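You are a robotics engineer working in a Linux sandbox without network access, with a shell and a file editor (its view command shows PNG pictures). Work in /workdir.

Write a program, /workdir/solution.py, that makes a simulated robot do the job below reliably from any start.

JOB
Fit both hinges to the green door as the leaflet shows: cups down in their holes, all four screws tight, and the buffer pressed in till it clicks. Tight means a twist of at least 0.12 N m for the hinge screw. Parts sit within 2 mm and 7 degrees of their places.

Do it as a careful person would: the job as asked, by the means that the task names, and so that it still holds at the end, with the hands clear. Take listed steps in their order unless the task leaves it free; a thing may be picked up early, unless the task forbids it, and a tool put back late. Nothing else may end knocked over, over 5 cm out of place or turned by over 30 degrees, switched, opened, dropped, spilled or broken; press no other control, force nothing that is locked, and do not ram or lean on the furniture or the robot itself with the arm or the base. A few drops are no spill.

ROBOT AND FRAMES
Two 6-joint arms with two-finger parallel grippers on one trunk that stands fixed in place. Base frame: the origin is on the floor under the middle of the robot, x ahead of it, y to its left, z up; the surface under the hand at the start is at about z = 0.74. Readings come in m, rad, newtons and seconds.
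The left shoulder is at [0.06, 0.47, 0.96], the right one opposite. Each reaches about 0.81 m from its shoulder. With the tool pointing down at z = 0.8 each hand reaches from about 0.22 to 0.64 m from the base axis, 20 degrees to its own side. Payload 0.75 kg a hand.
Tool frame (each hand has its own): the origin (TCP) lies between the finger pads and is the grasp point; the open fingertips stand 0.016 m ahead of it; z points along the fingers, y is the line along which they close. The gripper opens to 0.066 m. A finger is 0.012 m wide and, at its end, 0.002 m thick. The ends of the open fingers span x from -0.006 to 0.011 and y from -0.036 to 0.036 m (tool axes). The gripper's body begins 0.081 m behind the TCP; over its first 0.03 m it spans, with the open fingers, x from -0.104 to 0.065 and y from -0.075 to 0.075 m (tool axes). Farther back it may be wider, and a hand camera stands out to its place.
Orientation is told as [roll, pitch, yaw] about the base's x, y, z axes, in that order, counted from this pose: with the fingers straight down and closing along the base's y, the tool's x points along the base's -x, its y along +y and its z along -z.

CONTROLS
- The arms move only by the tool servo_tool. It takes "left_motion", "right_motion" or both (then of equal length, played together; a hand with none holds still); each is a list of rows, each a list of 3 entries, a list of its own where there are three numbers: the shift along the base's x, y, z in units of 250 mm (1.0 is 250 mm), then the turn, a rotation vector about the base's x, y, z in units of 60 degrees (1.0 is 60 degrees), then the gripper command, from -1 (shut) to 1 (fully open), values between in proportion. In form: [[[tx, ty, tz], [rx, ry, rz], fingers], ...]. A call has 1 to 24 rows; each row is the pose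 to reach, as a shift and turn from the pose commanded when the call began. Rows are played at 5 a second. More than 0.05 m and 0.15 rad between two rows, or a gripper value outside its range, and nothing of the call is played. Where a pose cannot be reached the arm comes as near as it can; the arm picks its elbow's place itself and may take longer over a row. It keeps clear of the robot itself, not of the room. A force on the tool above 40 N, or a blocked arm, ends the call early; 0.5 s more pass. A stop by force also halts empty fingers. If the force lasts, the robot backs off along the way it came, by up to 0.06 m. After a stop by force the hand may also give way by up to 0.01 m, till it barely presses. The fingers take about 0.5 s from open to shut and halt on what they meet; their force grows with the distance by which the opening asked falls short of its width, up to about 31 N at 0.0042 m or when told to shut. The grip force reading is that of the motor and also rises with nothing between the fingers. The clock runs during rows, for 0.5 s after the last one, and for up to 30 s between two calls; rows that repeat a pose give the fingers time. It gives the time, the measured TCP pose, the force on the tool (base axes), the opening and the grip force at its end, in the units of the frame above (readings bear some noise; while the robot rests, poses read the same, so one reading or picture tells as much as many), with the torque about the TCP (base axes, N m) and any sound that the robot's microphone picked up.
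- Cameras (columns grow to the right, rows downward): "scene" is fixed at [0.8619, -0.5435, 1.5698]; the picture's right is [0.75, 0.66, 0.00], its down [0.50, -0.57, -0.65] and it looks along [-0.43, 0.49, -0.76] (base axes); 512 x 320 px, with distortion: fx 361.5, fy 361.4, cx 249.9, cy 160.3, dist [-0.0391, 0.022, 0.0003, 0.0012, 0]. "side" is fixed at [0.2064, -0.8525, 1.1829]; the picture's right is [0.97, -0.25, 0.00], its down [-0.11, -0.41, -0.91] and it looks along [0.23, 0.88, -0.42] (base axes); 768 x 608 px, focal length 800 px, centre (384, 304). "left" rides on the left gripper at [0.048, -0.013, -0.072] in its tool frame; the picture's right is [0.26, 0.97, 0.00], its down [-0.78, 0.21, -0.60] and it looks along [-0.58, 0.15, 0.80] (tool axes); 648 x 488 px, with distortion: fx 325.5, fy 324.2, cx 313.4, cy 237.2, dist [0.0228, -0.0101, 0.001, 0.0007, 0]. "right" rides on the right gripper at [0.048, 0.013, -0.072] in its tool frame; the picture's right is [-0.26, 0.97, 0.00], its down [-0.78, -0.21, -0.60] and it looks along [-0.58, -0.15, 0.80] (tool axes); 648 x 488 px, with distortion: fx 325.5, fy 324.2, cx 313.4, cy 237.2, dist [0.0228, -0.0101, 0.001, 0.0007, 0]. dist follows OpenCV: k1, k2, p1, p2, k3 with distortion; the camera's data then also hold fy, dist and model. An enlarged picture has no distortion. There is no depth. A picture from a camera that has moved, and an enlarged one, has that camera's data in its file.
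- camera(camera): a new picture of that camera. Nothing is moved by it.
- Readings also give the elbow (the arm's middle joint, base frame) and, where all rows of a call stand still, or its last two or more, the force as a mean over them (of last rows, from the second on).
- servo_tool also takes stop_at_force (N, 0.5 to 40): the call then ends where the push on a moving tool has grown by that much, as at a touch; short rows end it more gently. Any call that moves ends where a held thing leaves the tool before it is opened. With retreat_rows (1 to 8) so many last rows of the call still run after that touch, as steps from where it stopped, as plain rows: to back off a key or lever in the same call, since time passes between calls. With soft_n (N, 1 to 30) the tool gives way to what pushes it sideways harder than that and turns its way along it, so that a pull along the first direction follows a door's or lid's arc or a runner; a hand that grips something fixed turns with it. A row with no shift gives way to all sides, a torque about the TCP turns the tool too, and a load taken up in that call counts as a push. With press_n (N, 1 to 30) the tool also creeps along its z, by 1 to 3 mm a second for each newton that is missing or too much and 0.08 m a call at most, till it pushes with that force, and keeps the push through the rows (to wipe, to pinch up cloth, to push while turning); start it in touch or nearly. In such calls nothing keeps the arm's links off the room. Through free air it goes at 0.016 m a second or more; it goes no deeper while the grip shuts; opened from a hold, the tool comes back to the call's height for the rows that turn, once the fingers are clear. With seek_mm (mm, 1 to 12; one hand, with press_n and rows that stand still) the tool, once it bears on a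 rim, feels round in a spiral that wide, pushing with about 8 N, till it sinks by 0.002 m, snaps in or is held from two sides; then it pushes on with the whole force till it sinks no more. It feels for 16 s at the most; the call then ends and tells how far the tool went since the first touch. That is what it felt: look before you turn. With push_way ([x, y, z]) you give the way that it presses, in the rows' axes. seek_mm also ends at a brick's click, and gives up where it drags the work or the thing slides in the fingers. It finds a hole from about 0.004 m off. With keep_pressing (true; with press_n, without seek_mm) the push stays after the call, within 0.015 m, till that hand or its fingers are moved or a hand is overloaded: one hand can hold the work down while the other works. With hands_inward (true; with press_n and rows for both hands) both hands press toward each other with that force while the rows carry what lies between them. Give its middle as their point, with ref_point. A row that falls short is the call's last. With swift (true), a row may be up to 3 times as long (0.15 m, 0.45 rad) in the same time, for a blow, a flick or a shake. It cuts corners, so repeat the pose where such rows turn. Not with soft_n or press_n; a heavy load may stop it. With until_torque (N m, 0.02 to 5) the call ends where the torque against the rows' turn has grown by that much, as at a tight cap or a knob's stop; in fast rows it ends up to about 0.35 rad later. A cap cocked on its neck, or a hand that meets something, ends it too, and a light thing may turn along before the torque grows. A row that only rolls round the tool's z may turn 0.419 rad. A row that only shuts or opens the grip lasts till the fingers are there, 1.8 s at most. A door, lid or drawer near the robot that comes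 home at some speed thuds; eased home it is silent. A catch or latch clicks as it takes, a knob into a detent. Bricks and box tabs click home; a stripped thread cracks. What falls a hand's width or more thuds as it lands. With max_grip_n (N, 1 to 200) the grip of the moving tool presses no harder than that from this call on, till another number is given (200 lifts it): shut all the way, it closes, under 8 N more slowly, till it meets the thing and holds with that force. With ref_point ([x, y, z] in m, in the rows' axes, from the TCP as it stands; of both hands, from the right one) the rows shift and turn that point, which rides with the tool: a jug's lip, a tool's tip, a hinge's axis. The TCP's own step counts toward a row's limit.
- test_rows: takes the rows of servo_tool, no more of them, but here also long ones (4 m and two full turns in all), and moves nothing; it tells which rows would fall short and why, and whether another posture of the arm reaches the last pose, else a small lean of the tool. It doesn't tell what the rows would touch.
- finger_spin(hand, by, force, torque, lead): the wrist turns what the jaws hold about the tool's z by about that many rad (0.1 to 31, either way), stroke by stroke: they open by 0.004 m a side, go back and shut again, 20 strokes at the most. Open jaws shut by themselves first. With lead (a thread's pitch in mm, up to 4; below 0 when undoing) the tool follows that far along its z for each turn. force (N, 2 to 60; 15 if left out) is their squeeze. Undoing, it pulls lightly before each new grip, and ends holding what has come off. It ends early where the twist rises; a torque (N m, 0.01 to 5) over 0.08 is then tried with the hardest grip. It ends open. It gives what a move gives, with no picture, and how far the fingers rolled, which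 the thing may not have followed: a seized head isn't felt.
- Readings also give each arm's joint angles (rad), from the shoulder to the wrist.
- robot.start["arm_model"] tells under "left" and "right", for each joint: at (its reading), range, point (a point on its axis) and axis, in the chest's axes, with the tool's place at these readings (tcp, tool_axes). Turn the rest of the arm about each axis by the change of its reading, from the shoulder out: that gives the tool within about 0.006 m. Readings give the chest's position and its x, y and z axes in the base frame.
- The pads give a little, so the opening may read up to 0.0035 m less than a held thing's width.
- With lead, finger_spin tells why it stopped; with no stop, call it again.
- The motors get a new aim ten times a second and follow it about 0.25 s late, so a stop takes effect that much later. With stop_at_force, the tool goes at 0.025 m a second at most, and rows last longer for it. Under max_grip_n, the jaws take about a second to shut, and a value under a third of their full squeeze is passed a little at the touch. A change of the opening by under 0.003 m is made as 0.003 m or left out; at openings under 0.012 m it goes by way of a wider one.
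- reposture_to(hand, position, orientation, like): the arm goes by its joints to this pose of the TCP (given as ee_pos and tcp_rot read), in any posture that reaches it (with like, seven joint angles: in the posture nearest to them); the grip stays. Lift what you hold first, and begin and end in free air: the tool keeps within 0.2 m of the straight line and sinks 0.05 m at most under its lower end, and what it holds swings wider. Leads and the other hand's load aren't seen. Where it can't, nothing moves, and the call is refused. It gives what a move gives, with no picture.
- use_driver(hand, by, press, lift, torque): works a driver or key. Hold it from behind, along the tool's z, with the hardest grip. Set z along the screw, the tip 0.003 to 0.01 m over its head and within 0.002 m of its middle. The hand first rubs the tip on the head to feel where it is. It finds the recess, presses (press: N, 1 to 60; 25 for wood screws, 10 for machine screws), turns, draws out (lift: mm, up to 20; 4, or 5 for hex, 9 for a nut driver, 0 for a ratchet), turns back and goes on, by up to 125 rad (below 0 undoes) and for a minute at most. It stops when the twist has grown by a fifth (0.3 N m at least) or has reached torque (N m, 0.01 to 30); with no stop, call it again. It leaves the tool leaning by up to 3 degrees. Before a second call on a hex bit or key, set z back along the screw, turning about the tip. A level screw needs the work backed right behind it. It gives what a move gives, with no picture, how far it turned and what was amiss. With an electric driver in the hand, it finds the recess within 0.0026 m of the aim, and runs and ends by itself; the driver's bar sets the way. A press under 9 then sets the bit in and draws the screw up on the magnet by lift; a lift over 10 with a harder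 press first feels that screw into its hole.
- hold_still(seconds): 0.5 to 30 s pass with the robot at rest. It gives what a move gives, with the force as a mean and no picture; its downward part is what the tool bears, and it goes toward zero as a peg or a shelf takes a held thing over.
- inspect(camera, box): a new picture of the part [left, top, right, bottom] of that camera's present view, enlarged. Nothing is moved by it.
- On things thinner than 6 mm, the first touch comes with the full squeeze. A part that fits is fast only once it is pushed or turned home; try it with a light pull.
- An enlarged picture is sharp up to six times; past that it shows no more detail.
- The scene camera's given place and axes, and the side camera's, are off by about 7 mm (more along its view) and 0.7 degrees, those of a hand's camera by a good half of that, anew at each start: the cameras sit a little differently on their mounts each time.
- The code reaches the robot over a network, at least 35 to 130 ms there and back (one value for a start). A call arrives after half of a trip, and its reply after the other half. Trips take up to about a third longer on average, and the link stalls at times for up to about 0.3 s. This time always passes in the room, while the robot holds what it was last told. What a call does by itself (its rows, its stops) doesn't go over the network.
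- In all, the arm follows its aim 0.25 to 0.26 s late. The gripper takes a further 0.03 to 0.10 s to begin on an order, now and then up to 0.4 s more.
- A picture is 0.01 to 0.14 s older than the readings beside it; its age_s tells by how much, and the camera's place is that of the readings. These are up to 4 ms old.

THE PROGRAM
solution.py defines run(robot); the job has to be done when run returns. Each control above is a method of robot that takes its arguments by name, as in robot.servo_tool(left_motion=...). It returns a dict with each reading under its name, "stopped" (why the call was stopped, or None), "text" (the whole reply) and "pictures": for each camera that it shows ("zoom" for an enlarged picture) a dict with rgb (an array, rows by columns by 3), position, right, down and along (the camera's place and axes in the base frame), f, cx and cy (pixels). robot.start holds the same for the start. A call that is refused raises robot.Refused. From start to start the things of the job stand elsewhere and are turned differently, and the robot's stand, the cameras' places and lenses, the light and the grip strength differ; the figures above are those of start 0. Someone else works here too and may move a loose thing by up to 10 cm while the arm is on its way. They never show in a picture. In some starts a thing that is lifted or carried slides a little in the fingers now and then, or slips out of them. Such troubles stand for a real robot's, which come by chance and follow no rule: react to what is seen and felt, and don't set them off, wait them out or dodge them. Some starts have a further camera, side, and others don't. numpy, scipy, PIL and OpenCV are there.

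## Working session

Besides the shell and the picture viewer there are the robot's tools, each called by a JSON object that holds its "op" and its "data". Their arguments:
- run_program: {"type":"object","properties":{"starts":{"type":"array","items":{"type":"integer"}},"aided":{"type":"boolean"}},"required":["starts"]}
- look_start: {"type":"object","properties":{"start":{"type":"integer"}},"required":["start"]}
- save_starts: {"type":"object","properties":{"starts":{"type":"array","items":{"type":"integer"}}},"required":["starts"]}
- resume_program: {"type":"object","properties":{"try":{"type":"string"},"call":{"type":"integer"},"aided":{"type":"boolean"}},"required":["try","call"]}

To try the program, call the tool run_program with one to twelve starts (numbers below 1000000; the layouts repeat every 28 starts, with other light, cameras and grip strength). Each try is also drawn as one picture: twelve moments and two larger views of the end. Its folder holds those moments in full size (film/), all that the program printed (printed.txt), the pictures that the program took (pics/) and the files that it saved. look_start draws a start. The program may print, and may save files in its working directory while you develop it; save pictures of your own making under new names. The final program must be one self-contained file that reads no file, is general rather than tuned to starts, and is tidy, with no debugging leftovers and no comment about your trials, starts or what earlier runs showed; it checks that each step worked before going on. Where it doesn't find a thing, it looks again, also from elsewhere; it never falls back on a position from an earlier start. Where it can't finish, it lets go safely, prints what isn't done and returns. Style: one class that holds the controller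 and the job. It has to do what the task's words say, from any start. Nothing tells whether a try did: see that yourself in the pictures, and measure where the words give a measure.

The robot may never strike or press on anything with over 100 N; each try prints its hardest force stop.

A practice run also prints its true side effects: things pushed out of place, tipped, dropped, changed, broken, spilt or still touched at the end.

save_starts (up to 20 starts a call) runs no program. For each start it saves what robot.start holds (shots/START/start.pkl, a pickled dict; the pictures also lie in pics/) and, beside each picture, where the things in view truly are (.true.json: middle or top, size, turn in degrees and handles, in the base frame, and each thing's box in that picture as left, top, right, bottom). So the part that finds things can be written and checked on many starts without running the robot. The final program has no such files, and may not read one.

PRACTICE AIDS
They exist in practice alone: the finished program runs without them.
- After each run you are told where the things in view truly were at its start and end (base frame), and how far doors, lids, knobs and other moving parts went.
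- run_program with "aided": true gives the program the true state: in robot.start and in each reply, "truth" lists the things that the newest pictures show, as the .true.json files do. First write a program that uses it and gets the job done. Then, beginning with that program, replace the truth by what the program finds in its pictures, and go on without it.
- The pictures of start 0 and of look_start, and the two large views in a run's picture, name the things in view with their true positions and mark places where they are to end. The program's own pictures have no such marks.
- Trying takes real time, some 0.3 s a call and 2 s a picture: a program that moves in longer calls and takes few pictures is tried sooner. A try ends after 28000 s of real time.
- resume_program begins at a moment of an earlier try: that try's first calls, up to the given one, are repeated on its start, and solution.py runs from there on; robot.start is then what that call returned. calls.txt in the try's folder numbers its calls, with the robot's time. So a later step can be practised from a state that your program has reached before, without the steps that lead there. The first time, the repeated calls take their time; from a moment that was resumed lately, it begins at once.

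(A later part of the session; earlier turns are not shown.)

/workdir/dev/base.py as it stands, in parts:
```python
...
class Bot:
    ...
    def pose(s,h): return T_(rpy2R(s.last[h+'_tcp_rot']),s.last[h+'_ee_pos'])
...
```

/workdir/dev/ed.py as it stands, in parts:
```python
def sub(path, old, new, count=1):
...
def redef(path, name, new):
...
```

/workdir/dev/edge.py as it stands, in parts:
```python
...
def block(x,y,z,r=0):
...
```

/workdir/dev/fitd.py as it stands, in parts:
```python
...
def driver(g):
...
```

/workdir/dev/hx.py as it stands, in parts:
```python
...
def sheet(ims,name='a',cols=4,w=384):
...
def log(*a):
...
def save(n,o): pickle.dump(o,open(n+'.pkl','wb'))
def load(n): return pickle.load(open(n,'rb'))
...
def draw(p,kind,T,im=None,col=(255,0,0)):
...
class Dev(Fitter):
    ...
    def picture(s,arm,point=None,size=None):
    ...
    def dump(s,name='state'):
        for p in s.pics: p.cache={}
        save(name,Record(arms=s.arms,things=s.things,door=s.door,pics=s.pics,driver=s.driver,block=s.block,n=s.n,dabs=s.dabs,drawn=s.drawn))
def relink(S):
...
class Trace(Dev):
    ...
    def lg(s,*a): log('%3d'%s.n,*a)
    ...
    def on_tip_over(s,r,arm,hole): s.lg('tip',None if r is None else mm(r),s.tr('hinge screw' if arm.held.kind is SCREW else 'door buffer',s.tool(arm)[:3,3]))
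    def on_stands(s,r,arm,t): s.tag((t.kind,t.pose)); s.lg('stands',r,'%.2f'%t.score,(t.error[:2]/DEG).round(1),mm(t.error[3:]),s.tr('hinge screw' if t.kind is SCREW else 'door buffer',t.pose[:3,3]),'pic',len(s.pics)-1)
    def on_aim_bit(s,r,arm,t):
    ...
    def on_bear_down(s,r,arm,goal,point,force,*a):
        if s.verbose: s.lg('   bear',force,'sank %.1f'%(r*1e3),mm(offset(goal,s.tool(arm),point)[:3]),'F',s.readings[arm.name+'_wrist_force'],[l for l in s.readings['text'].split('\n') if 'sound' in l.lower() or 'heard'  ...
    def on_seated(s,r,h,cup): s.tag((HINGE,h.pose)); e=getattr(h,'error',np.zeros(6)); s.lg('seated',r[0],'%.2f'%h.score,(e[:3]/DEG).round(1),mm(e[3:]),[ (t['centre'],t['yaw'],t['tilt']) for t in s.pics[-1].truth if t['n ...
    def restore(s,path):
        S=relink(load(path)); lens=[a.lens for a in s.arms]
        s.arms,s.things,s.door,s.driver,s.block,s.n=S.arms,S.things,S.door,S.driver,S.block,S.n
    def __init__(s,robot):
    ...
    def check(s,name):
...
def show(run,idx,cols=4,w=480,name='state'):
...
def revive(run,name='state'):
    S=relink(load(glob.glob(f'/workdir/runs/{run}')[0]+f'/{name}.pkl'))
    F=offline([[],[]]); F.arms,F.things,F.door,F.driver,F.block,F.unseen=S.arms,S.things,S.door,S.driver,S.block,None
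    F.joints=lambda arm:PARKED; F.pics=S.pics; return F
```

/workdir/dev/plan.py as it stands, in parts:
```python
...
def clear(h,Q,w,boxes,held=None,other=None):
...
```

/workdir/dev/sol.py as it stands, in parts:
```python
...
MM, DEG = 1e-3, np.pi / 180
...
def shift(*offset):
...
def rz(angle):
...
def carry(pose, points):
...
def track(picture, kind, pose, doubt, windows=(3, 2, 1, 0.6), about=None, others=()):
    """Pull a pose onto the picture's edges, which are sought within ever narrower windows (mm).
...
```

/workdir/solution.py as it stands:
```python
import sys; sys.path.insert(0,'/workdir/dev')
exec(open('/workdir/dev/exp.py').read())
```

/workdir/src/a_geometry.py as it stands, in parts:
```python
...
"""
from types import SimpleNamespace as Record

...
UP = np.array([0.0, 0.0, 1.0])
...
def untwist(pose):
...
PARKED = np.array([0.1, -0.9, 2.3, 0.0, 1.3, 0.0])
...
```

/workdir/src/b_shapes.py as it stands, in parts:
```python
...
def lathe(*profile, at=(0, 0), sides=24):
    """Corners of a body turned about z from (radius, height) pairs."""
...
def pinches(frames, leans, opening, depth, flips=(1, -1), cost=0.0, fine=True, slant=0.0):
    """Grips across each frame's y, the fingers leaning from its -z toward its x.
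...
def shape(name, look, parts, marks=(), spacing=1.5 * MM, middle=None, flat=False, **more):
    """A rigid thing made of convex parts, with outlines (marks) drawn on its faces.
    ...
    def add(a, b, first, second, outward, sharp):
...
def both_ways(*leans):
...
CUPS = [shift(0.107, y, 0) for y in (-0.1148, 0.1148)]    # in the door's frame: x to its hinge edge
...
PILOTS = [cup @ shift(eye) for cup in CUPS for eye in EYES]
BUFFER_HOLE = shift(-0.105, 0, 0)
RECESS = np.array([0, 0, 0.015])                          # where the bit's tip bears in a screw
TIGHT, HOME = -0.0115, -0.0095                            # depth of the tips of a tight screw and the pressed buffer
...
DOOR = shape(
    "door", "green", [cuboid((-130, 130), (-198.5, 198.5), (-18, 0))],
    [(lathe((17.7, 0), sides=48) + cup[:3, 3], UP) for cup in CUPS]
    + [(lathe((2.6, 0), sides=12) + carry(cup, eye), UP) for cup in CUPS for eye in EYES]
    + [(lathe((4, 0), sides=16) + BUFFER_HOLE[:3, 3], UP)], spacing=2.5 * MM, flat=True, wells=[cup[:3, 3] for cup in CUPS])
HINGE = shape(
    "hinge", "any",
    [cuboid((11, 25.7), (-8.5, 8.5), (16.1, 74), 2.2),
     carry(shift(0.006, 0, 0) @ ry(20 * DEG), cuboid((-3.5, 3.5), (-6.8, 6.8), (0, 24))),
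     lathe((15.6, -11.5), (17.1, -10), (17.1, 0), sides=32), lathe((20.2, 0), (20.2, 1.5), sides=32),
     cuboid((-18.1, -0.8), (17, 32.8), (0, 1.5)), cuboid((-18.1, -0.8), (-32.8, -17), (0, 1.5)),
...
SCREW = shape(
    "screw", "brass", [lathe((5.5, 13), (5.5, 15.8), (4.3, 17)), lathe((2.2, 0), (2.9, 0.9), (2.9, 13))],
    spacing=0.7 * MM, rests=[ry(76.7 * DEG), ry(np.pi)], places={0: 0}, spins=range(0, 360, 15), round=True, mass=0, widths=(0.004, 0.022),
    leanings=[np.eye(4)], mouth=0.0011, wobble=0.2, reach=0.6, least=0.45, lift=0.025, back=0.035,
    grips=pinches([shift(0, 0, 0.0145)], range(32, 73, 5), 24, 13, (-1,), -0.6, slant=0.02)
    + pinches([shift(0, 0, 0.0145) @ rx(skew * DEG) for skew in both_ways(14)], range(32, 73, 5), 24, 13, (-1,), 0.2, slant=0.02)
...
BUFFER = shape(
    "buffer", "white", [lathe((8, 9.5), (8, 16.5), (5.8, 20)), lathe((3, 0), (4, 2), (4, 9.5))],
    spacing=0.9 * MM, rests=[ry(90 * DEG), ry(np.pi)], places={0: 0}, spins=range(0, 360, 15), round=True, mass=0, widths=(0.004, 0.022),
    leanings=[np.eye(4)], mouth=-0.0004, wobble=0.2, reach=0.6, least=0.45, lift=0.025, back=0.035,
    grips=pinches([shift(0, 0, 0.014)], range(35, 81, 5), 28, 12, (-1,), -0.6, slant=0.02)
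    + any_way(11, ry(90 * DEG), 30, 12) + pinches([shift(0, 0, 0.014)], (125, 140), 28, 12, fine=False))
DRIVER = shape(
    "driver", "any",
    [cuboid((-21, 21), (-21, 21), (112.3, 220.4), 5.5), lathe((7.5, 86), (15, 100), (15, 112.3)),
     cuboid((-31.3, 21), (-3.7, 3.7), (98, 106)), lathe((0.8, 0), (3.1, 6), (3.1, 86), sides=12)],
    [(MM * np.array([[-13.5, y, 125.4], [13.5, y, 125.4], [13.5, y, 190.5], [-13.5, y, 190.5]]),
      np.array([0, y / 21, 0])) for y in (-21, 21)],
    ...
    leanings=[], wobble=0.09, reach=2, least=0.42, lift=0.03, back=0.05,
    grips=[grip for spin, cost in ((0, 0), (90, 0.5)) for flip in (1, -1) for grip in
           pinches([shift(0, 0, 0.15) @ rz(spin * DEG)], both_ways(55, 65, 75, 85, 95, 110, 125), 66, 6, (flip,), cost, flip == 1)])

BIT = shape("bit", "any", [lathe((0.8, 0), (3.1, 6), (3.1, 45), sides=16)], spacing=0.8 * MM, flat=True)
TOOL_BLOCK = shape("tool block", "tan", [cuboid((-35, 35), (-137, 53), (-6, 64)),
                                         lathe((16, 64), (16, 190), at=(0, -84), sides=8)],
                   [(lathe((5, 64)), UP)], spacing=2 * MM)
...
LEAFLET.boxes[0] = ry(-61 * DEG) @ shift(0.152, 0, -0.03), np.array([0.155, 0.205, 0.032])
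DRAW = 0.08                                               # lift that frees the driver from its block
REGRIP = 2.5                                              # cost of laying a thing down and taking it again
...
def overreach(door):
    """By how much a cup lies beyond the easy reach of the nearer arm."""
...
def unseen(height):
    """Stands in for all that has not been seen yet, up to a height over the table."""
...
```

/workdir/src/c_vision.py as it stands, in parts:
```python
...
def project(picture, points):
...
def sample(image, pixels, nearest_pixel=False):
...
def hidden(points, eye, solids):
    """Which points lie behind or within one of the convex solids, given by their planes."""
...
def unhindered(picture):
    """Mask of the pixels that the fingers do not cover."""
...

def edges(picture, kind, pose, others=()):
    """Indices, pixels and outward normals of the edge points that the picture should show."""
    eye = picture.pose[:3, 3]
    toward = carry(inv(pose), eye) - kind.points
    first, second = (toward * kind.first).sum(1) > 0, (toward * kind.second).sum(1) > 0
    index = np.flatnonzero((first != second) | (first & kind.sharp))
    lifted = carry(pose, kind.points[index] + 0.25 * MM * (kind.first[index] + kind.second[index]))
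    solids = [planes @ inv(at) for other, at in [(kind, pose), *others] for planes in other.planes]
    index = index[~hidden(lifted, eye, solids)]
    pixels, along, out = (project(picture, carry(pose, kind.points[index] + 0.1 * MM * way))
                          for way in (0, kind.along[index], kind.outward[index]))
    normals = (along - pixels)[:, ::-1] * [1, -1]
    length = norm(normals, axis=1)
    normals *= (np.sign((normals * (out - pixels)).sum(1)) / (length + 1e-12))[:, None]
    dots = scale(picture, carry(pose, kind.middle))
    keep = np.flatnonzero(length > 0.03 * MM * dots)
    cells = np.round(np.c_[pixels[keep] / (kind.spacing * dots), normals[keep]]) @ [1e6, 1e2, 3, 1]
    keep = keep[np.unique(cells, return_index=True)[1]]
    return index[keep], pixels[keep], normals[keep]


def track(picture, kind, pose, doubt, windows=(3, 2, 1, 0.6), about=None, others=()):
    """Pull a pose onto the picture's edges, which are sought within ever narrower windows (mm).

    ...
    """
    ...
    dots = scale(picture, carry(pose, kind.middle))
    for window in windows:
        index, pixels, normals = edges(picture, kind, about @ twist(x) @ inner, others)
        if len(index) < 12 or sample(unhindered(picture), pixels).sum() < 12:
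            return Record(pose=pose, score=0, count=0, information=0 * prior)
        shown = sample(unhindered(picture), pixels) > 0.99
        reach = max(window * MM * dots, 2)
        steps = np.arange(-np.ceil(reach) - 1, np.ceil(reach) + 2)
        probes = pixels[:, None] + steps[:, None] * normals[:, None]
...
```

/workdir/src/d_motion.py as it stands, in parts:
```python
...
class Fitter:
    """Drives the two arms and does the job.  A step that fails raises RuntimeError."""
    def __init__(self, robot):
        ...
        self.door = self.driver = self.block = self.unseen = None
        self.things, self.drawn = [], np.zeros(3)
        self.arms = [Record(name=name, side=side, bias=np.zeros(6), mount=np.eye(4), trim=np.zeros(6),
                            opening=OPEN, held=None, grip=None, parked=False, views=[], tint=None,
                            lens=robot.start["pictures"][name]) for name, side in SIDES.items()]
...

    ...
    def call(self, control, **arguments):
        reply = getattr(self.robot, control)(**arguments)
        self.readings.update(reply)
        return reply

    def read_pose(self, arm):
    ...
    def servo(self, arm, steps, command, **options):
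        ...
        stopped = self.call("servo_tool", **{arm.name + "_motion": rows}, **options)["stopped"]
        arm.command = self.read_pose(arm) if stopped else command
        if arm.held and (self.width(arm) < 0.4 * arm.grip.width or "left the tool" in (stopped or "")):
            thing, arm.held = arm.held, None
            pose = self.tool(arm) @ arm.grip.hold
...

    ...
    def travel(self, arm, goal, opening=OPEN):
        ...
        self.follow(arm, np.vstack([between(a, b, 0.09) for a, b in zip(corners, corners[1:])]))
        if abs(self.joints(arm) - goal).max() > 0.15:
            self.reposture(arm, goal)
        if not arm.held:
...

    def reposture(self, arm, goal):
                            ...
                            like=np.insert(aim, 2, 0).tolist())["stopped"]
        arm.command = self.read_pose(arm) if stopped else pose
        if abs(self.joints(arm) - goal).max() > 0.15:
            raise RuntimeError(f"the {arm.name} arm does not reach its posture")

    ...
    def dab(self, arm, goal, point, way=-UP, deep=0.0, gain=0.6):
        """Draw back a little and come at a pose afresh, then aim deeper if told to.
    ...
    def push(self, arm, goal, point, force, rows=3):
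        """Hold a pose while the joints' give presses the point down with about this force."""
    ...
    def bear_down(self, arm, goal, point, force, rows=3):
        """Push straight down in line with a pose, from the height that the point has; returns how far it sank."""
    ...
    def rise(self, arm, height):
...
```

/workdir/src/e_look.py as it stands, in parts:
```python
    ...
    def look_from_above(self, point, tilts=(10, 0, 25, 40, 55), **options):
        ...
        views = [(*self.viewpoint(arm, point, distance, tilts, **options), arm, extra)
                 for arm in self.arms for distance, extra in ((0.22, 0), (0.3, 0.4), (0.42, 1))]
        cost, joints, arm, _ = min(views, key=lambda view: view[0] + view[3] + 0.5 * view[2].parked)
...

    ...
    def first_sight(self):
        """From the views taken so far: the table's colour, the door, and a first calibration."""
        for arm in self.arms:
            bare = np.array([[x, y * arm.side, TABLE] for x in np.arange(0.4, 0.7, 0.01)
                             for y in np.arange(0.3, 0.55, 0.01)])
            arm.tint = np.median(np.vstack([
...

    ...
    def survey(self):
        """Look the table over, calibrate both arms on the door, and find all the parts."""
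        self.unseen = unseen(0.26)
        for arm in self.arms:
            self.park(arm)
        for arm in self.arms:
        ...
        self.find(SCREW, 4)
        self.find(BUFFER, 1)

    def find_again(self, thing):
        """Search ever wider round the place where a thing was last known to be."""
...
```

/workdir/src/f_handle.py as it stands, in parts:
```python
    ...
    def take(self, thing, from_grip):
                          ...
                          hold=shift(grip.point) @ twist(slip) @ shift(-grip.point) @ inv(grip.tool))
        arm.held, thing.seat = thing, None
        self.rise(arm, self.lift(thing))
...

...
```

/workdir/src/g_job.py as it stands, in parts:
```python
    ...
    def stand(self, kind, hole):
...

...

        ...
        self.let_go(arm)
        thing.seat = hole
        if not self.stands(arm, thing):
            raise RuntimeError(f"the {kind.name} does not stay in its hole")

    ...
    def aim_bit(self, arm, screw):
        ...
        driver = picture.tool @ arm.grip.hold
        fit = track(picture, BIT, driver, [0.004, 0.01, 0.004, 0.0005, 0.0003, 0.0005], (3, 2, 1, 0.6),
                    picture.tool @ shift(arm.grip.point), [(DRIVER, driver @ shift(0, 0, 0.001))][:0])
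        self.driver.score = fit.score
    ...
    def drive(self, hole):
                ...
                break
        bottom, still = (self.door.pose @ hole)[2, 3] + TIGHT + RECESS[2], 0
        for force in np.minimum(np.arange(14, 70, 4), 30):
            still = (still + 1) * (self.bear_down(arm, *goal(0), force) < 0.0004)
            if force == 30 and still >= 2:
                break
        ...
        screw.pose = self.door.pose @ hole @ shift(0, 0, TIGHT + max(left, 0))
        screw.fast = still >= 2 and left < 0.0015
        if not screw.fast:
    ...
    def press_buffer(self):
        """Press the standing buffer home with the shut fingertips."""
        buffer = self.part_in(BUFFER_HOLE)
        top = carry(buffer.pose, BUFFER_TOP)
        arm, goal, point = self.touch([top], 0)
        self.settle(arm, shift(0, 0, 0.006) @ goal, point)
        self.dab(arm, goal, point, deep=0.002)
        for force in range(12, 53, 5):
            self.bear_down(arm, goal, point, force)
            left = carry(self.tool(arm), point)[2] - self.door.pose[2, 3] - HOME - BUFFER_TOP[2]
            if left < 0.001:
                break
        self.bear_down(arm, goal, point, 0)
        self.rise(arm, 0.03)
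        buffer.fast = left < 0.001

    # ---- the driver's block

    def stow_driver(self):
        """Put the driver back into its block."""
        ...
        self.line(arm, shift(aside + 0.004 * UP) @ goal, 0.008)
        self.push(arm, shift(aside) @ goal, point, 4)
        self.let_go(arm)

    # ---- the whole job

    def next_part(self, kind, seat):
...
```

View /workdir/tmp/a.png

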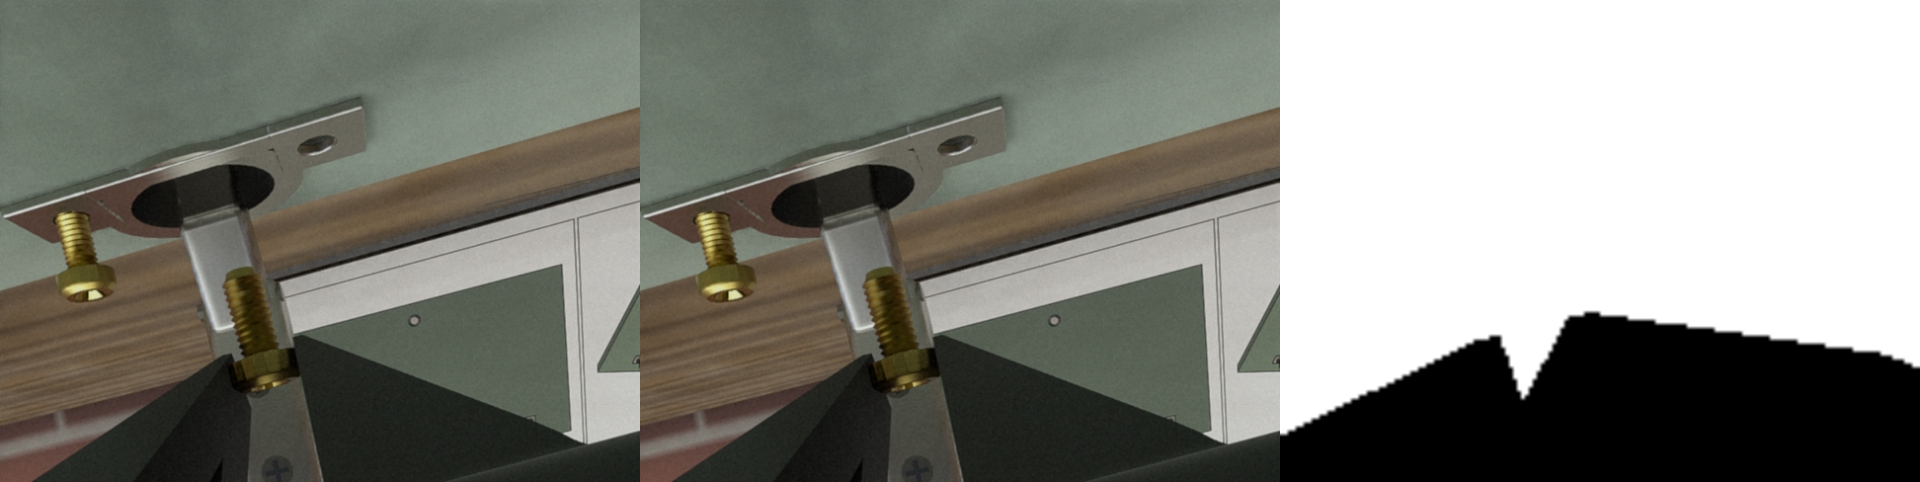

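```bash
cd /workdir/dev; python - <<'E'
from ed import *
redef('c_vision.py','scale','''
def scale(picture, points):
    """Pixels per metre at points."""
    return picture.f / np.maximum(carry(inv(picture.pose), points)[..., 2], 0.02)
''')
redef('c_vision.py','edges','''
def edges(picture, kind, pose, others=()):
    """Indices, pixels and outward normals of the edge points that the picture should show."""
    eye = picture.pose[:3, 3]
    toward = carry(inv(pose), eye) - kind.points
    first, second = (toward * kind.first).sum(1) > 0, (toward * kind.second).sum(1) > 0
    index = np.flatnonzero((first != second) | (first & kind.sharp))
    pixels = project(picture, carry(pose, kind.points[index]))
    index = index[((pixels > -20) & (pixels < np.add(picture.rgb.shape[1::-1], 20))).all(1)]
    lifted = carry(pose, kind.points[index] + 0.25 * MM * (kind.first[index] + kind.second[index]))
    solids = [planes @ inv(at) for other, at in [(kind, pose), *others] for planes in other.planes]
    index = index[~hidden(lifted, eye, solids)]
    pixels, along, out = (project(picture, carry(pose, kind.points[index] + 0.1 * MM * way))
                          for way in (0, kind.along[index], kind.outward[index]))
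    normals = (along - pixels)[:, ::-1] * [1, -1]
    length = norm(normals, axis=1)
    normals *= (np.sign((normals * (out - pixels)).sum(1)) / (length + 1e-12))[:, None]
    dots = scale(picture, carry(pose, kind.points[index]))
    keep = np.flatnonzero(length > 0.03 * MM * dots)
    cell = kind.spacing * (np.median(dots) if len(dots) else 1)
    keep = keep[np.unique(np.round(np.c_[pixels[keep] / cell, normals[keep]]) @ [1e6, 1e2, 3, 1], return_index=True)[1]]
    return index[keep], pixels[keep], normals[keep]
''')
sub('c_vision.py','''    dots = scale(picture, carry(pose, kind.middle))
    for window in windows:
''','''    for window in windows:
''')
sub('c_vision.py','''        shown = sample(unhindered(picture), pixels) > 0.99
''','''        shown = sample(unhindered(picture), pixels) > 0.99
        dots = np.median(scale(picture, carry(pose, kind.points[index])))
''')
sub('b_shapes.py','''BIT = shape("bit", "any", [lathe((0.8, 0), (3.1, 6), (3.1, 45), sides=16)], spacing=0.8 * MM, flat=True)''',
'''BIT = shape("bit", "any", DRIVER.parts, spacing=0.8 * MM, flat=True)      # for close views of the driver's front''')
sub('g_job.py','''[0.004, 0.01, 0.004, 0.0005, 0.0003, 0.0005], (3, 2, 1, 0.6),
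                    picture.tool @ shift(arm.grip.point), [(DRIVER, driver @ shift(0, 0, 0.001))][:0])''','''[0.006, 0.008, 0.005, 0.0005, 0.0003, 0.0005], (2, 1.3, 0.8, 0.5),
                    picture.tool @ shift(arm.grip.point))''')
sub('b_shapes.py','''    grips=[grip for spin, cost in ((0, 0), (90, 0.5)) for flip in (1, -1) for grip in
           pinches([shift(0, 0, 0.15) @ rz(spin * DEG)], both_ways(55, 65, 75, 85, 95, 110, 125), 66, 6, (flip,), cost, flip == 1)])''',
'''    grips=[grip for spin, cost in ((0, 0), (90, 0.5)) for flip in (1, -1) for lean in (55, 65, 75, 85, 95, 110, 125) for grip in
           pinches([shift(0, 0, 0.15) @ rz(spin * DEG)], both_ways(lean), 66, 6, (flip,), cost + max(85 - lean, 0) / 25, flip == 1)])''')
sub('d_motion.py','''        self.readings.update(reply)
''','''        self.readings.update(reply)
        self.clicked = self.clicked or "heard: click" in reply["text"]
''')
sub('d_motion.py','self.things, self.drawn = [], np.zeros(3)','self.things, self.drawn, self.clicked = [], np.zeros(3), False')
sub('g_job.py','''        bottom, still = (self.door.pose @ hole)[2, 3] + TIGHT + RECESS[2], 0
''','''        bottom, still, self.clicked = (self.door.pose @ hole)[2, 3] + TIGHT + RECESS[2], 0, False
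''')
sub('g_job.py','if force == 30 and still >= 2:','if self.clicked or force == 30 and still >= 3:')
sub('g_job.py','screw.fast = still >= 2 and left < 0.0015','screw.fast = self.clicked and left < 0.002')
sub('/workdir/dev/hx.py',"[l for l in s.readings['text'].split('\\n') if 'sound' in l.lower() or 'heard' in l.lower()]","[l for l in s.readings['text'].split('\\n') if 'heard' in l.lower()],s.readings.get('heard')")
E
cd ..; ./build.sh; cd dev; python t6.py; cat > exp.py <<'E'
from hx import *
def run(robot):
    F=Trace(robot)
    def tries(f,*a):
        for k in range(2):
            try: return f(*a)
            except RuntimeError as e: F.lg('FAIL',e)
    try:
        F.restore('/workdir/runs/038_start9/c5.pkl')
        for a in F.arms:
            if a.grip: a.grip.first_score=.6
        tries(F.stow_driver); F.check('c6')
        tries(F.stand,SCREW,PILOTS[1]); F.check('c7')
        tries(F.stand,SCREW,PILOTS[2]); F.check('c8')
    except Exception: log(traceback.format_exc()[-1200:])
    log(F.n,'calls',time.time()-F.t0,F.readings['t']); F.dump()
E
python - <<'E'
import sys; sys.path.insert(0,'/workdir/dev')
from ed import *
sub('/workdir/dev/hx.py',"        s.arms,s.things,s.door,s.driver,s.block,s.n=S.arms,S.things,S.door,S.driver,S.block,S.n","        s.arms,s.things,s.door,s.driver,s.block,s.n=S.arms,S.things,S.door,S.driver,S.block,S.n; s.drawn=getattr(S,'drawn',s.drawn)")
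E
```

```text
0.44242382049560547 8588 0.7576176002770328
0.6004890014431453 343 [ 0.9 -1.9  0.3 -0.   0.   9.6]
```

{"op": "resume_program", "data": {"try": "038_start9", "call": 276, "aided": true}}

```text
start 9: the program ran to its end; ended at 566 s after 1 calls; force stops 0; side effects: none; picture: runs/039_start9/film.png
truly, at the start (base frame, m): concealed hinge middle [0.367, 0.286, 0.783], turned 100.0 degrees; concealed hinge middle [0.511, 0.436, 0.783], turned 157.0 degrees; hinge screw middle [0.469, -0.432, 0.744], turned 95.0 degrees; hinge screw middle [0.402, -0.437, 0.744], turned -177.0 degrees; hinge screw middle [0.335, -0.115, 0.744], turned 168.0 degrees; hinge screw middle [0.513, -0.386, 0.744], turned -54.0 degrees; door buffer middle [0.421, -0.222, 0.748], turned 171.0 degrees; screw block middle [0.445, -0.3, 0.749], turned -90.0 degrees; electric cross screwdriver middle [0.675, -0.316, 0.899], turned -84.0 degrees; way bar (green end pushed in: it drives in; red: o middle [0.67, -0.316, 0.848], slid to 0.005 (shut -0.005, open 0.005); wall unit door middle [0.505, 0.0, 0.749], turned -90.0 degrees; cross screwdriver middle [0.684, -0.399, 0.841], turned -84.0 degrees; electric cross screwdriver shaft middle [0.676, -0.316, 0.795], turned to -0.0 degrees (shut 0.0, open 360.0); tool block middle [0.68, -0.358, 0.775], turned -84.0 degrees
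truly, at the end (base frame, m): concealed hinge middle [0.615, -0.114, 0.789], turned -90.0 degrees; concealed hinge middle [0.615, 0.116, 0.789], turned -90.0 degrees; hinge screw middle [0.469, -0.432, 0.744], turned 95.0 degrees; hinge screw middle [0.402, -0.437, 0.744], turned -177.0 degrees; hinge screw middle [0.524, -0.101, 0.762], turned 2.0 degrees; hinge screw middle [0.603, -0.138, 0.766], turned -137.0 degrees; door buffer middle [0.421, -0.222, 0.748], turned 171.0 degrees; wall unit door middle [0.505, 0.001, 0.749], turned -90.0 degrees; hinge block middle [0.515, 0.31, 0.749], turned -90.0 degrees; leaflet middle [0.845, 0.07, 0.873], turned -88.0 degrees; electric cross screwdriver middle [0.675, -0.316, 0.899], turned -84.0 degrees; screw block middle [0.445, -0.3, 0.749], turned -90.0 degrees; way bar (green end pushed in: it drives in; red: o middle [0.67, -0.316, 0.848], slid to 0.005 (shut -0.005, open 0.005); electric cross screwdriver shaft middle [0.676, -0.316, 0.795], turned to -0.0 degrees (shut 0.0, open 360.0)
truly, parts that move: way bar (green end pushed in: it drives in; red: o slides from -5 (shut) to 5 (open) mm: 5 at the start, 5 to 5 on the way, 5 at the end; electric cross screwdriver shaft turns from 0 (shut) to 360 (open) degrees: -0 at the start, -0 to -0 on the way, -0 at the end
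```

```bash
cd /workdir; cat runs/039_start9/log.txt | cut -c1-200
```

```text
n(a, b, 0.09) for a, b in zip(corners, corners[1:])]))
    ~~~~~~~~~~~^^^^^^^^^^^^^^^^^^^^^^^^^^^^^^^^^^^^^^^^^^^^^^^^^^^^^^^^^^^^^^^^^^^^^^^^^^^^^
  File "/workdir/dev/sol.py", line 804, in follow
    self.play(arm, [self.motor_aim(arm, joints) for joints in [*path, path[-1]]])
    ~~~~~~~~~^^^^^^^^^^^^^^^^^^^^^^^^^^^^^^^^^^^^^^^^^^^^^^^^^^^^^^^^^^^^^^^^^^^^
  File "/workdir/dev/sol.py", line 782, in play
    self.servo(arm, steps, poses[first:first + 24][-1], **options)
    ~~~~~~~~~~^^^^^^^^^^^^^^^^^^^^^^^^^^^^^^^^^^^^^^^^^^^^^^^^^^^^
  File "/workdir/dev/sol.py", line 787, in servo
    stopped = self.call("servo_tool", **{arm.name + "_motion": rows}, **options)["stopped"]
              ~~~~~~~~~^^^^^^^^^^^^^^^^^^^^^^^^^^^^^^^^^^^^^^^^^^^^^^^^^^^^^^^^^
  File "/workdir/dev/hx.py", line 43, in call
    r=super().call(c,**a); s.n+=1
  File "/workdir/dev/sol.py", line 739, in call
    reply = getattr(self.robot, control)(**arguments)
           ~~~~~~~~~~~~^^
Refused: row 1 steps farther than a row can; nothing moved

276 calls 0.6802477836608887 565.5
```

```bash
cd /workdir; wc -l runs/03[5-9]_start9/calls.txt; sed -n '1,2p;220,224p' runs/038_start9/calls.txt | cut -c1-120; tail -2 runs/038_start9/calls.txt| cut -c1-120; tail -2 runs/039_start9/calls.txt| cut -c1-120; cat runs/039_start9/printed.txt | head -5
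```

```text
  122 runs/035_start9/calls.txt
  131 runs/036_start9/calls.txt
  221 runs/037_start9/calls.txt
  276 runs/038_start9/calls.txt
  276 runs/039_start9/calls.txt
 1026 total
1 4.2 s servo_tool
2 7.3 s servo_tool
220 481.2 s servo_tool
221 481.2 s inspect
222 487.8 s servo_tool
223 489.6 s servo_tool
224 489.7 s inspect
275 566.6 s servo_tool
276 568.0 s servo_tool
275 564.1 s servo_tool
276 565.5 s servo_tool
```

```bash
cd /workdir; cd dev; python - <<'E'
from ed import *
sub('d_motion.py','''        reply = getattr(self.robot, control)(**arguments)
''','''        try:
            reply = getattr(self.robot, control)(**arguments)
        except self.robot.Refused as refusal:
            raise RuntimeError(f"{control} was refused: {refusal}") from refusal
''')
sub('d_motion.py','parked=False, views','parked=False, jolted=False, views')
sub('d_motion.py','''        arm.command = self.read_pose(arm) if stopped else command
''','''        arm.command = self.read_pose(arm) if stopped else command
        arm.jolted = arm.jolted or bool(stopped)
''')
sub('d_motion.py','''        if abs(self.joints(arm) - goal).max() > 0.15:
            self.reposture(arm, goal)''','''        if arm.jolted and not arm.held or abs(self.joints(arm) - goal).max() > 0.15:
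            self.reposture(arm, goal)''')
sub('d_motion.py','''        arm.command = self.read_pose(arm) if stopped else pose
''','''        arm.command, arm.jolted = self.read_pose(arm) if stopped else pose, bool(stopped)
''')
sub('e_look.py','for arm in self.arms for distance, extra in ((0.22, 0)','for arm in self.arms if not arm.held for distance, extra in ((0.22, 0)')
sub('e_look.py','''            for arm in self.arms:
                cost, joints = self.viewpoint(arm, self.door.pose[:3, 3], 0.42, (15, 30), chance=attempt)
                if np.isfinite(cost):''','''            for arm in self.arms:
                cost, joints = self.viewpoint(arm, self.door.pose[:3, 3], 0.42, (15, 30, 45), chance=attempt)
                if np.isfinite(cost) and not arm.held:''')
sub('e_look.py','''        self.unseen = unseen(0.26)
        for arm in self.arms:
''','''        self.unseen, self.things = unseen(0.26), []
        for arm in self.arms:
            arm.views, arm.bias, arm.mount = [], np.zeros(6), np.eye(4)
''')
sub('e_look.py','''        self.find(BUFFER, 1)
''','''        self.find(BUFFER, 1)
        self.surveyed = self.driver.fast = True
''')
sub('d_motion.py','self.things, self.drawn, self.clicked = [], np.zeros(3), False','self.things, self.drawn = [], np.zeros(3)\n        self.surveyed = self.clicked = False')
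sub('f_handle.py','arm.held, thing.seat = thing, None','arm.held, thing.seat, thing.fast = thing, None, False')
sub('g_job.py','''        self.push(arm, shift(aside) @ goal, point, 4)
        self.let_go(arm)
''','''        self.push(arm, shift(aside) @ goal, point, 4)
        self.let_go(arm)
        self.look_at(arm, self.driver)
        self.driver.fast = self.driver.pose[2, 2] > 0.98 and norm((self.driver.pose - self.block.pose)[:3, 3]) < 0.012
''')
redef('g_job.py','stands','''
    def stands(self, arm, thing, depth=0.0):
        """See whether a screw or the buffer is upright in its hole, at about this depth, and take note of its pose."""
        kind, place = thing.kind, (self.door.pose @ thing.seat)[:3, 3]
        picture = self.picture(arm, place + 0.006 * UP, 0.07)
        self.fit_door(picture, place)
        upright = self.door.pose @ thing.seat @ shift(0, 0, depth)
        others = [(DOOR, self.door.pose)] + [(other.kind, other.pose) for other in self.things if other.kind is HINGE]
        fit = track(picture, kind, upright, [0.1, 0.1, 0.001, 0.0007, 0.0007, 0.002], (2.5, 1.5, 1, 0.6), upright, others)
        thing.score, thing.error = fit.score, untwist(inv(upright) @ fit.pose)
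        if fit.score > kind.least and fit.pose[2, 2] > 0.96 and norm((fit.pose - upright)[:2, 3]) < 0.0025:
            thing.pose, thing.lost = fit.pose, False
            return True
        return False

    def look_again(self, thing):
        """Find out whether a screw or the buffer is still in its hole, and how deep."""
        self.prepare(self.door)
        place = (self.door.pose @ thing.seat)[:3, 3]
        for chance in (0, 2):
            arm = self.look_from_above(place + 0.008 * UP, (50, 40, 60), chance=chance, but=thing)
            if any(self.stands(arm, thing, depth) for depth in (0, -0.004, -0.008, -0.011)):
                return
        thing.seat = None
''')
sub('g_job.py','''        thing.seat = hole
        if not self.stands(arm, thing):
            raise RuntimeError(f"the {kind.name} does not stay in its hole")''','''        thing.seat = hole
        thing.lost = not self.stands(arm, thing)''')
sub('g_job.py','''        self.bear_down(arm, goal, point, 0)
        self.rise(arm, 0.03)
        buffer.fast = left < 0.001
''','''        self.bear_down(arm, goal, point, 0)
        self.rise(arm, 0.03)
        buffer.left = left
        buffer.fast = self.clicked and left < 0.002
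        buffer.pose = self.door.pose @ BUFFER_HOLE @ shift(0, 0, HOME + max(left, 0))
        buffer.lost = not buffer.fast
''')
sub('g_job.py','''            if left < 0.001:
                break
''','''            if self.clicked:
                break
''')
sub('g_job.py','''        self.dab(arm, goal, point, deep=0.002)
''','''        self.dab(arm, goal, point, deep=0.002)
        self.clicked = False
''')
sub('g_job.py','''        buffer = self.part_in(BUFFER_HOLE)
''','''        buffer = self.part_in(BUFFER_HOLE)
        self.prepare(buffer)
''')
E
cat >> ../src/g_job.py <<'E'

    def pending(self):
        """What is still to be done, in order: each a description, a method and its arguments."""
        if not self.surveyed:
            return [("find the parts and the tools", self.survey)]
        looks = [("find the door", self.find_door)] * self.door.lost
        looks += [(f"see whether a {thing.kind.name} is in its hole", self.look_again, thing)
                  for thing in self.things if thing.lost and thing.seat is not None]
        work = [(f"fit hinge {i + 1}", self.fit_hinge, cup) for i, cup in enumerate(CUPS) if not self.part_in(cup)]
        screws = [self.part_in(pilot) for pilot in PILOTS]
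        work += [(f"set screw {i + 1}", self.stand, SCREW, PILOTS[i]) for i in (2, 3, 0, 1) if not screws[i]]
        work += [(f"tighten screw {i + 1}", self.drive, PILOTS[i]) for i in range(4) if not (screws[i] and screws[i].fast)]
        if work and overreach(self.door.pose) > 0.016:
            work.insert(0, ("draw the door within reach", self.draw_door_near))
        if not self.driver.fast:
            work.append(("put the driver back", self.stow_driver))
        buffer = self.part_in(BUFFER_HOLE)
        if not buffer:
            work.append(("set the buffer", self.stand, BUFFER, BUFFER_HOLE))
        if not (buffer and buffer.fast):
            work.append(("press the buffer in", self.press_buffer))
        if norm(self.drawn) > 0.04:
            work.append(("shift the door back", self.slide_door, self.drawn * (0.02 / norm(self.drawn) - 1)))
        return looks + work

    def attempt(self, method, *arguments):
        """Try a step; if it fails, say why and get the hands clear."""
        try:
            method(*arguments)
        except RuntimeError as trouble:
            self.report(trouble)
            for arm in self.arms:
                if not arm.parked:
                    with suppress(RuntimeError):
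                        self.rise(arm, DRAW if arm.held is self.driver else 0.03)

    def report(self, trouble):
        print(trouble)

    def run(self):
        tries = Counter()
        while (steps := self.pending()) and tries[steps[0][0]] < TRIES:
            tries[steps[0][0]] += 1
            self.attempt(*steps[0][1:])
        if self.surveyed and not self.driver.fast:
            self.attempt(self.stow_driver)
        for arm in self.arms:
            if arm.held:
                self.attempt(self.set_aside, arm)
            self.attempt(self.park, arm)
        for description, *_ in self.pending():
            print("not done:", description)


def run(robot):
    Fitter(robot).run()
E
python - <<'E'
import sys; sys.path.insert(0,'/workdir/dev')
from ed import *
sub('a_geometry.py','from types import','from collections import Counter\nfrom contextlib import suppress\nfrom types import')
sub('b_shapes.py','DRAW = 0.08 ','TRIES = 7                                                 # for each step of the job\nDRAW = 0.08 ')
sub('/workdir/dev/hx.py',"def on_stands(s,r,arm,t):","def on_stands(s,r,arm,t,*a):")
sub('/workdir/dev/hx.py',"    def restore(s,path):",'''    def report(s,e): s.lg('FAIL',e)
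    def attempt(s,m,*a):
        s.lg('STEP',s.pending()[0][0] if s.pending() else '',m.__name__,'t=%.0f real=%.0f'%(s.readings['t'],time.time()-s.t0))
        super().attempt(m,*a); s.flush()
    def flush(s):
        for i,p in enumerate(s.pics):
            if p is not None and not getattr(p,'stored',0):
                p.stored=1; q=Record(**{**vars(p),'cache':{}}); q.rgb=cv2.imencode('.jpg',p.rgb,[1,95])[1]; save('p%03d'%i,q)
            if p is not None and i<len(s.pics)-2: s.pics[i]=None
    def restore(s,path):''')
sub('/workdir/dev/hx.py',"        for p in s.pics: p.cache={}\n        save(name,Record(arms=s.arms,things=s.things,door=s.door,pics=s.pics,","        for a in s.arms: a.views=[]\n        save(name,Record(arms=s.arms,things=s.things,door=s.door,")
redef('/../dev/hx.py'[1:],'show','''
def pic(run,i):
    p=load(glob.glob(f'/workdir/runs/{run}*')[0]+'/p%03d.pkl'%i); p.rgb=cv2.imdecode(p.rgb,1); return p
def show(run,idx,cols=4,w=480):
    K={k.name:k for k in (DOOR,HINGE,SCREW,BUFFER,DRIVER,BIT,TOOL_BLOCK)}; ims=[]
    for i in idx:
        r,i=i if isinstance(i,tuple) else (run,i)
        p=pic(r,i); im=p.rgb.copy()
        for (n,T),c in zip(getattr(p,'over',[])[::-1],((255,0,0),(0,0,255),(0,255,255))): draw(p,K[n],T,im,c)
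        cv2.putText(im,str(i),(5,30),0,1,(255,255,0),2); ims.append(im)
    sheet(ims,cols=cols,w=w)
''')
sub('/workdir/dev/hx.py',"F.joints=lambda arm:PARKED; F.pics=S.pics; return F","F.joints=lambda arm:PARKED; return F")
sub('/workdir/dev/hx.py',"S=relink(load(glob.glob(f'/workdir/runs/{run}')[0]","S=relink(load(glob.glob(f'/workdir/runs/{run}*')[0]")
E
cat > exp.py <<'E'
from hx import *
def run(robot):
    F=Trace(robot)
    try: F.run()
    except Exception: log(traceback.format_exc()[-1200:])
    log('END',[s[0] for s in F.pending()],F.n,'calls','real %.0f'%(time.time()-F.t0),F.readings['t']); F.flush(); F.dump()
E
cd ..; ./build.sh; cd dev; python -c "import hx"; df -h /workdir | tail -1; du -sh ../runs
```

```text
/dev/vda        252G  5.7G   76G   7% /
4.0G	../runs
```

{"op": "run_program", "data": {"starts": [0,9], "aided": true}}

```text
start 0: the program ran to its end; ended at 1441 s after 517 calls; force stops 0; side effects: none; picture: runs/040_start0/film.png
truly, at the start (base frame, m): concealed hinge middle [0.722, 0.323, 0.783], turned 64.0 degrees; concealed hinge middle [0.426, 0.445, 0.763], turned 63.0 degrees; hinge screw middle [0.438, -0.378, 0.744], turned 162.0 degrees; hinge screw middle [0.389, -0.262, 0.744], turned -49.0 degrees; hinge screw middle [0.386, -0.18, 0.744], turned -137.0 degrees; hinge screw middle [0.6, -0.245, 0.744], turned -126.0 degrees; door buffer middle [0.464, -0.42, 0.748], turned 9.0 degrees; screw block middle [0.495, -0.3, 0.749], turned -90.0 degrees; electric cross screwdriver middle [0.733, -0.274, 0.899], turned -83.0 degrees; way bar (green end pushed in: it drives in; red: o middle [0.729, -0.274, 0.848], slid to 0.005 (shut -0.005, open 0.005); cross screwdriver middle [0.745, -0.357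, 0.841], turned -83.0 degrees; wall unit door middle [0.555, 0.0, 0.749], turned -90.0 degrees; electric cross screwdriver shaft middle [0.734, -0.274, 0.795], turned to -0.0 degrees (shut 0.0, open 360.0); tool block middle [0.74, -0.316, 0.775], turned -83.0 degrees
truly, at the end (base frame, m): concealed hinge middle [0.665, -0.116, 0.789], turned -90.0 degrees; concealed hinge middle [0.665, 0.115, 0.789], turned -90.0 degrees; hinge screw middle [0.438, -0.378, 0.744], turned 162.0 degrees; hinge screw middle [0.389, -0.262, 0.744], turned -49.0 degrees; hinge screw middle [0.386, -0.18, 0.744], turned -137.0 degrees; hinge screw middle [0.6, -0.245, 0.744], turned -126.0 degrees; door buffer middle [0.464, -0.42, 0.748], turned 9.0 degrees; screw block middle [0.495, -0.3, 0.749], turned -90.0 degrees
truly, parts that move: way bar (green end pushed in: it drives in; red: o slides from -5 (shut) to 5 (open) mm: 5 at the start, 5 to 5 on the way, 5 at the end; electric cross screwdriver shaft turns from 0 (shut) to 360 (open) degrees: -0 at the start, -0 to -0 on the way, -0 at the end
not done: fit hinge 2
not done: set screw 3
not done: set screw 4
not done: set screw 1
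not done: set screw 2
not done: tighten screw 1
not done: tighten screw 2
not done: tighten screw 3
not done: tighten screw 4
not done: set the buffer
not done: press the buffer in

start 9: the program ran to its end; ended at 703 s after 277 calls; force stops 0; side effects: dr hinge0 on the floor; picture: runs/040_start9/film.png
truly, at the start (base frame, m): concealed hinge middle [0.367, 0.286, 0.783], turned 100.0 degrees; concealed hinge middle [0.511, 0.436, 0.783], turned 157.0 degrees; hinge screw middle [0.469, -0.432, 0.744], turned 95.0 degrees; hinge screw middle [0.402, -0.437, 0.744], turned -177.0 degrees; hinge screw middle [0.335, -0.115, 0.744], turned 168.0 degrees; hinge screw middle [0.513, -0.386, 0.744], turned -54.0 degrees; door buffer middle [0.421, -0.222, 0.748], turned 171.0 degrees; screw block middle [0.445, -0.3, 0.749], turned -90.0 degrees; electric cross screwdriver middle [0.675, -0.316, 0.899], turned -84.0 degrees; way bar (green end pushed in: it drives in; red: o middle [0.67, -0.316, 0.848], slid to 0.005 (shut -0.005, open 0.005); wall unit door middle [0.505, 0.0, 0.749], turned -90.0 degrees; cross screwdriver middle [0.684, -0.399, 0.841], turned -84.0 degrees; electric cross screwdriver shaft middle [0.676, -0.316, 0.795], turned to -0.0 degrees (shut 0.0, open 360.0); tool block middle [0.68, -0.358, 0.775], turned -84.0 degrees
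truly, at the end (base frame, m): concealed hinge middle [0.401, 0.199, 0.009], turned -98.0 degrees; concealed hinge middle [0.615, -0.115, 0.789], turned -90.0 degrees; hinge screw middle [0.469, -0.432, 0.744], turned 95.0 degrees; hinge screw middle [0.402, -0.437, 0.744], turned -177.0 degrees; hinge screw middle [0.335, -0.115, 0.744], turned 168.0 degrees; hinge screw middle [0.513, -0.386, 0.744], turned -54.0 degrees; door buffer middle [0.421, -0.222, 0.748], turned 171.0 degrees; screw block middle [0.445, -0.3, 0.749], turned -90.0 degrees; hinge block middle [0.515, 0.31, 0.749], turned -90.0 degrees
truly, parts that move: way bar (green end pushed in: it drives in; red: o slides from -5 (shut) to 5 (open) mm: 5 at the start, 5 to 5 on the way, 5 at the end; electric cross screwdriver shaft turns from 0 (shut) to 360 (open) degrees: -0 at the start, -0 to -0 on the way, -0 at the end
not done: fit hinge 2
not done: set screw 3
not done: set screw 4
not done: set screw 1
not done: set screw 2
not done: tighten screw 1
not done: tighten screw 2
not done: tighten screw 3
not done: tighten screw 4
not done: set the buffer
not done: press the buffer in
```

```bash
cd /workdir; grep -v ' dab' runs/040_start0/log.txt | cut -c1-190 | head -70
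```

```text
  0 STEP find the parts and the tools survey t=0 real=0
 69 FAIL the electric driver is not seen well enough
 70 STEP find the parts and the tools survey t=223 real=175
135 FAIL the electric driver is not seen well enough
136 STEP find the parts and the tools survey t=414 real=320
204 FAIL the electric driver is not seen well enough
205 STEP find the parts and the tools survey t=619 real=474
268 FAIL the electric driver is not seen well enough
269 STEP find the parts and the tools survey t=797 real=613
334 FAIL the electric driver is not seen well enough
335 STEP find the parts and the tools survey t=991 real=750
406 STEP fit hinge 1 fit_hinge t=1196 real=908
406 grip hinge left fine z [-0.57  0.   -0.82] x [ 0.8  0.  -0.6] q [ 0.1  0.7  1.3  0.3  0.6 -0.5]
410 refine hinge True 0.54 pic 141
418 hold True 0.56 w 17.2 [-0.4 -0.5  0.1] [-0.7 -0.   0.8] pic 142
420 hold True 0.61 w 17.2 [-0.3 -0.5  0.5] [-0.6 -0.1  0.8] pic 143
427 refine hinge True 0.60 pic 144
427 set down
427 grip hinge right fine z [ 0.82  0.   -0.57] x [0.6 0.  0.8] q [0.4 0.8 1.2 1.  1.3 1.2]
432 refine hinge True 0.61 pic 145
439 hold True 0.69 w 17.2 [ 0.1 -0.6  0.9] [ 0.4  0.3 -0.5] pic 146
442 hold True 0.50 w 17.2 [ 0.1 -1.   0.6] [ 1.2  0.2 -0.5] pic 147
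444 door True 0.78 [551.8   1. ] 0.20 pic 148
456 door True 0.60 [552.7   1.5] 0.14 pic 149
456 seated True 0.66 [ 0.2 -0.4  0.1] [ 0.3 -0.9 -0.1] [([0.665, -0.116, 0.789], -90.0, 0), ([0.426, 0.445, 0.763], 63.0, 90), ([0.555, 0.0, 0.749], -90.0, 0)]
456 STEP fit hinge 2 fit_hinge t=1287 real=982
456 grip hinge left fine z [ 0.82  0.   -0.57] x [0.6 0.  0.8] q [-0.2  0.2  2.6 -1.3 -0.4  0.6]
461 refine hinge True 0.51 pic 150
468 hold True 0.62 w 17.2 [ 0.3  0.  -0.1] [ 0.1  0.  -1.1] pic 151
471 hold True 0.51 w 17.2 [-0.2  0.6 -0. ] [ 0.2  0.  -2. ] pic 152
473 door True 0.71 [549.2  -0.8] -0.13 pic 153
489 door True 0.58 [549.6  -3.3] -0.08 pic 154
489 seated False 0.48 [ 1.9 -0.4  0.8] [ 0.7  3.5 -0.4] [([0.665, -0.116, 0.789], -90.0, 0), ([0.665, 0.115, 0.789], -90.0, 0), ([0.555, 0.0, 0.749], -90.0, 0)]
489 FAIL the hinge does not sit right
490 STEP fit hinge 2 fit_hinge t=1350 real=1041
492 examine hinge [661. 113. 763.] False 0.34
494 examine hinge [700. 110. 757.] False 0.36
495 examine hinge [675. 185. 775.] False 0.36
496 examine hinge [790. -80. 757.] True 0.83
496 FAIL no grip brings the hinge to its place
497 STEP fit hinge 2 fit_hinge t=1377 real=1082
502 examine hinge [ 799. -102.  757.] True 0.64
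502 FAIL no grip brings the hinge to its place
503 STEP fit hinge 2 fit_hinge t=1402 real=1104
505 examine hinge [836. -12. 757.] True 0.71
505 FAIL no grip brings the hinge to its place
506 STEP fit hinge 2 fit_hinge t=1408 real=1111
508 examine hinge [874. -23. 757.] True 0.69
508 FAIL no grip brings the hinge to its place
509 STEP fit hinge 2 fit_hinge t=1415 real=1120
511 examine hinge [884. -16. 757.] True 0.67
511 FAIL no grip brings the hinge to its place
512 STEP fit hinge 2 fit_hinge t=1425 real=1131
514 examine hinge [898.   1. 757.] True 0.70
514 FAIL no grip brings the hinge to its place
515 STEP fit hinge 2 park t=1433 real=1141
515 STEP fit hinge 2 park t=1433 real=1141
END ['fit hinge 2', 'set screw 3', 'set screw 4', 'set screw 1', 'set screw 2', 'tighten screw 1', 'tighten screw 2', 'tighten screw 3', 'tighten screw 4', 'set the buffer', 'press the buffe
```

```bash
cd /workdir; grep -v ' dab' runs/040_start9/log.txt | cut -c1-190 | head -45
```

```text
  0 STEP find the parts and the tools survey t=0 real=0
 71 STEP fit hinge 1 fit_hinge t=190 real=142
 71 grip hinge left fine z [-0.09  0.   -1.  ] x [ 1.   0.  -0.1] q [ 0.6  0.1  2.1 -0.1  0.9  0.8]
 75 refine hinge True 0.58 pic 24
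 82 hold True 0.67 w 17.2 [-0.2 -1.  -0.1] [-0.2  0.1 -0.4] pic 25
 83 FAIL the hinge left the fingers
 84 STEP fit hinge 1 fit_hinge t=213 real=159
 88 examine hinge [419. 221. 757.] False 0.29
 90 examine hinge [380. 195. 775.] False 0.33
 91 examine hinge [610. 115. 763.] False 0.16
 92 examine hinge [315. 260. 757.] True 0.48
 94 examine hinge [270. 204. 762.] False 0.33
 97 examine hinge [385. 195. 775.] False 0.20
 98 examine hinge [315. 135. 757.] True 0.57
 98 grip hinge left rough z [ 0.71 -0.66 -0.26] x [-0.2  0.2 -1. ] q [0.7 0.5 1.8 0.2 1.1 1. ]
101 refine hinge False 0.14 pic 35
105 examine hinge [279. 160. 757.] False 0.22
107 examine hinge [370. 190. 757.] False 0.18
108 examine hinge [300. 220. 757.] True 0.40
110 examine hinge [271. 222. 764.] False 0.29
111 examine hinge [305. -35. 757.] False 0.00
114 examine hinge [370. 185. 757.] False 0.21
115 examine hinge [295. 210. 757.] False 0.27
116 examine hinge [295. -50. 757.] False 0.36
119 examine hinge [635. 120. 757.] False 0.13
124 examine hinge [360. 205. 757.] False 0.27
127 examine hinge [295. 375. 757.] False 0.32
130 examine hinge [375. 195. 775.] False 0.34
131 examine hinge [310.  55. 757.] False 0.30
134 examine hinge [600. 110. 763.] True 0.62
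134 FAIL no grip brings the hinge to its place
135 STEP fit hinge 1 fit_hinge t=369 real=373
137 examine hinge [627.  70. 775.] False 0.14
139 examine hinge [615. 115. 763.] False 0.25
140 examine hinge [ 620. -115.  763.] True 0.54
145 examine hinge [659. -92. 764.] False 0.28
146 examine hinge [750. -35. 757.] False 0.00
152 examine hinge [615. 115. 763.] False 0.22
153 examine hinge [495. -95. 775.] True 0.52
155 examine hinge [ 486. -135.  781.] False 0.35
156 examine hinge [385.  15. 775.] False 0.02
160 examine hinge [ 755. -120.  757.] True 0.57
160 FAIL no grip brings the hinge to its place
161 STEP fit hinge 1 fit_hinge t=464 real=482
166 examine hinge [ 821. -104.  757.] True 0.81
```

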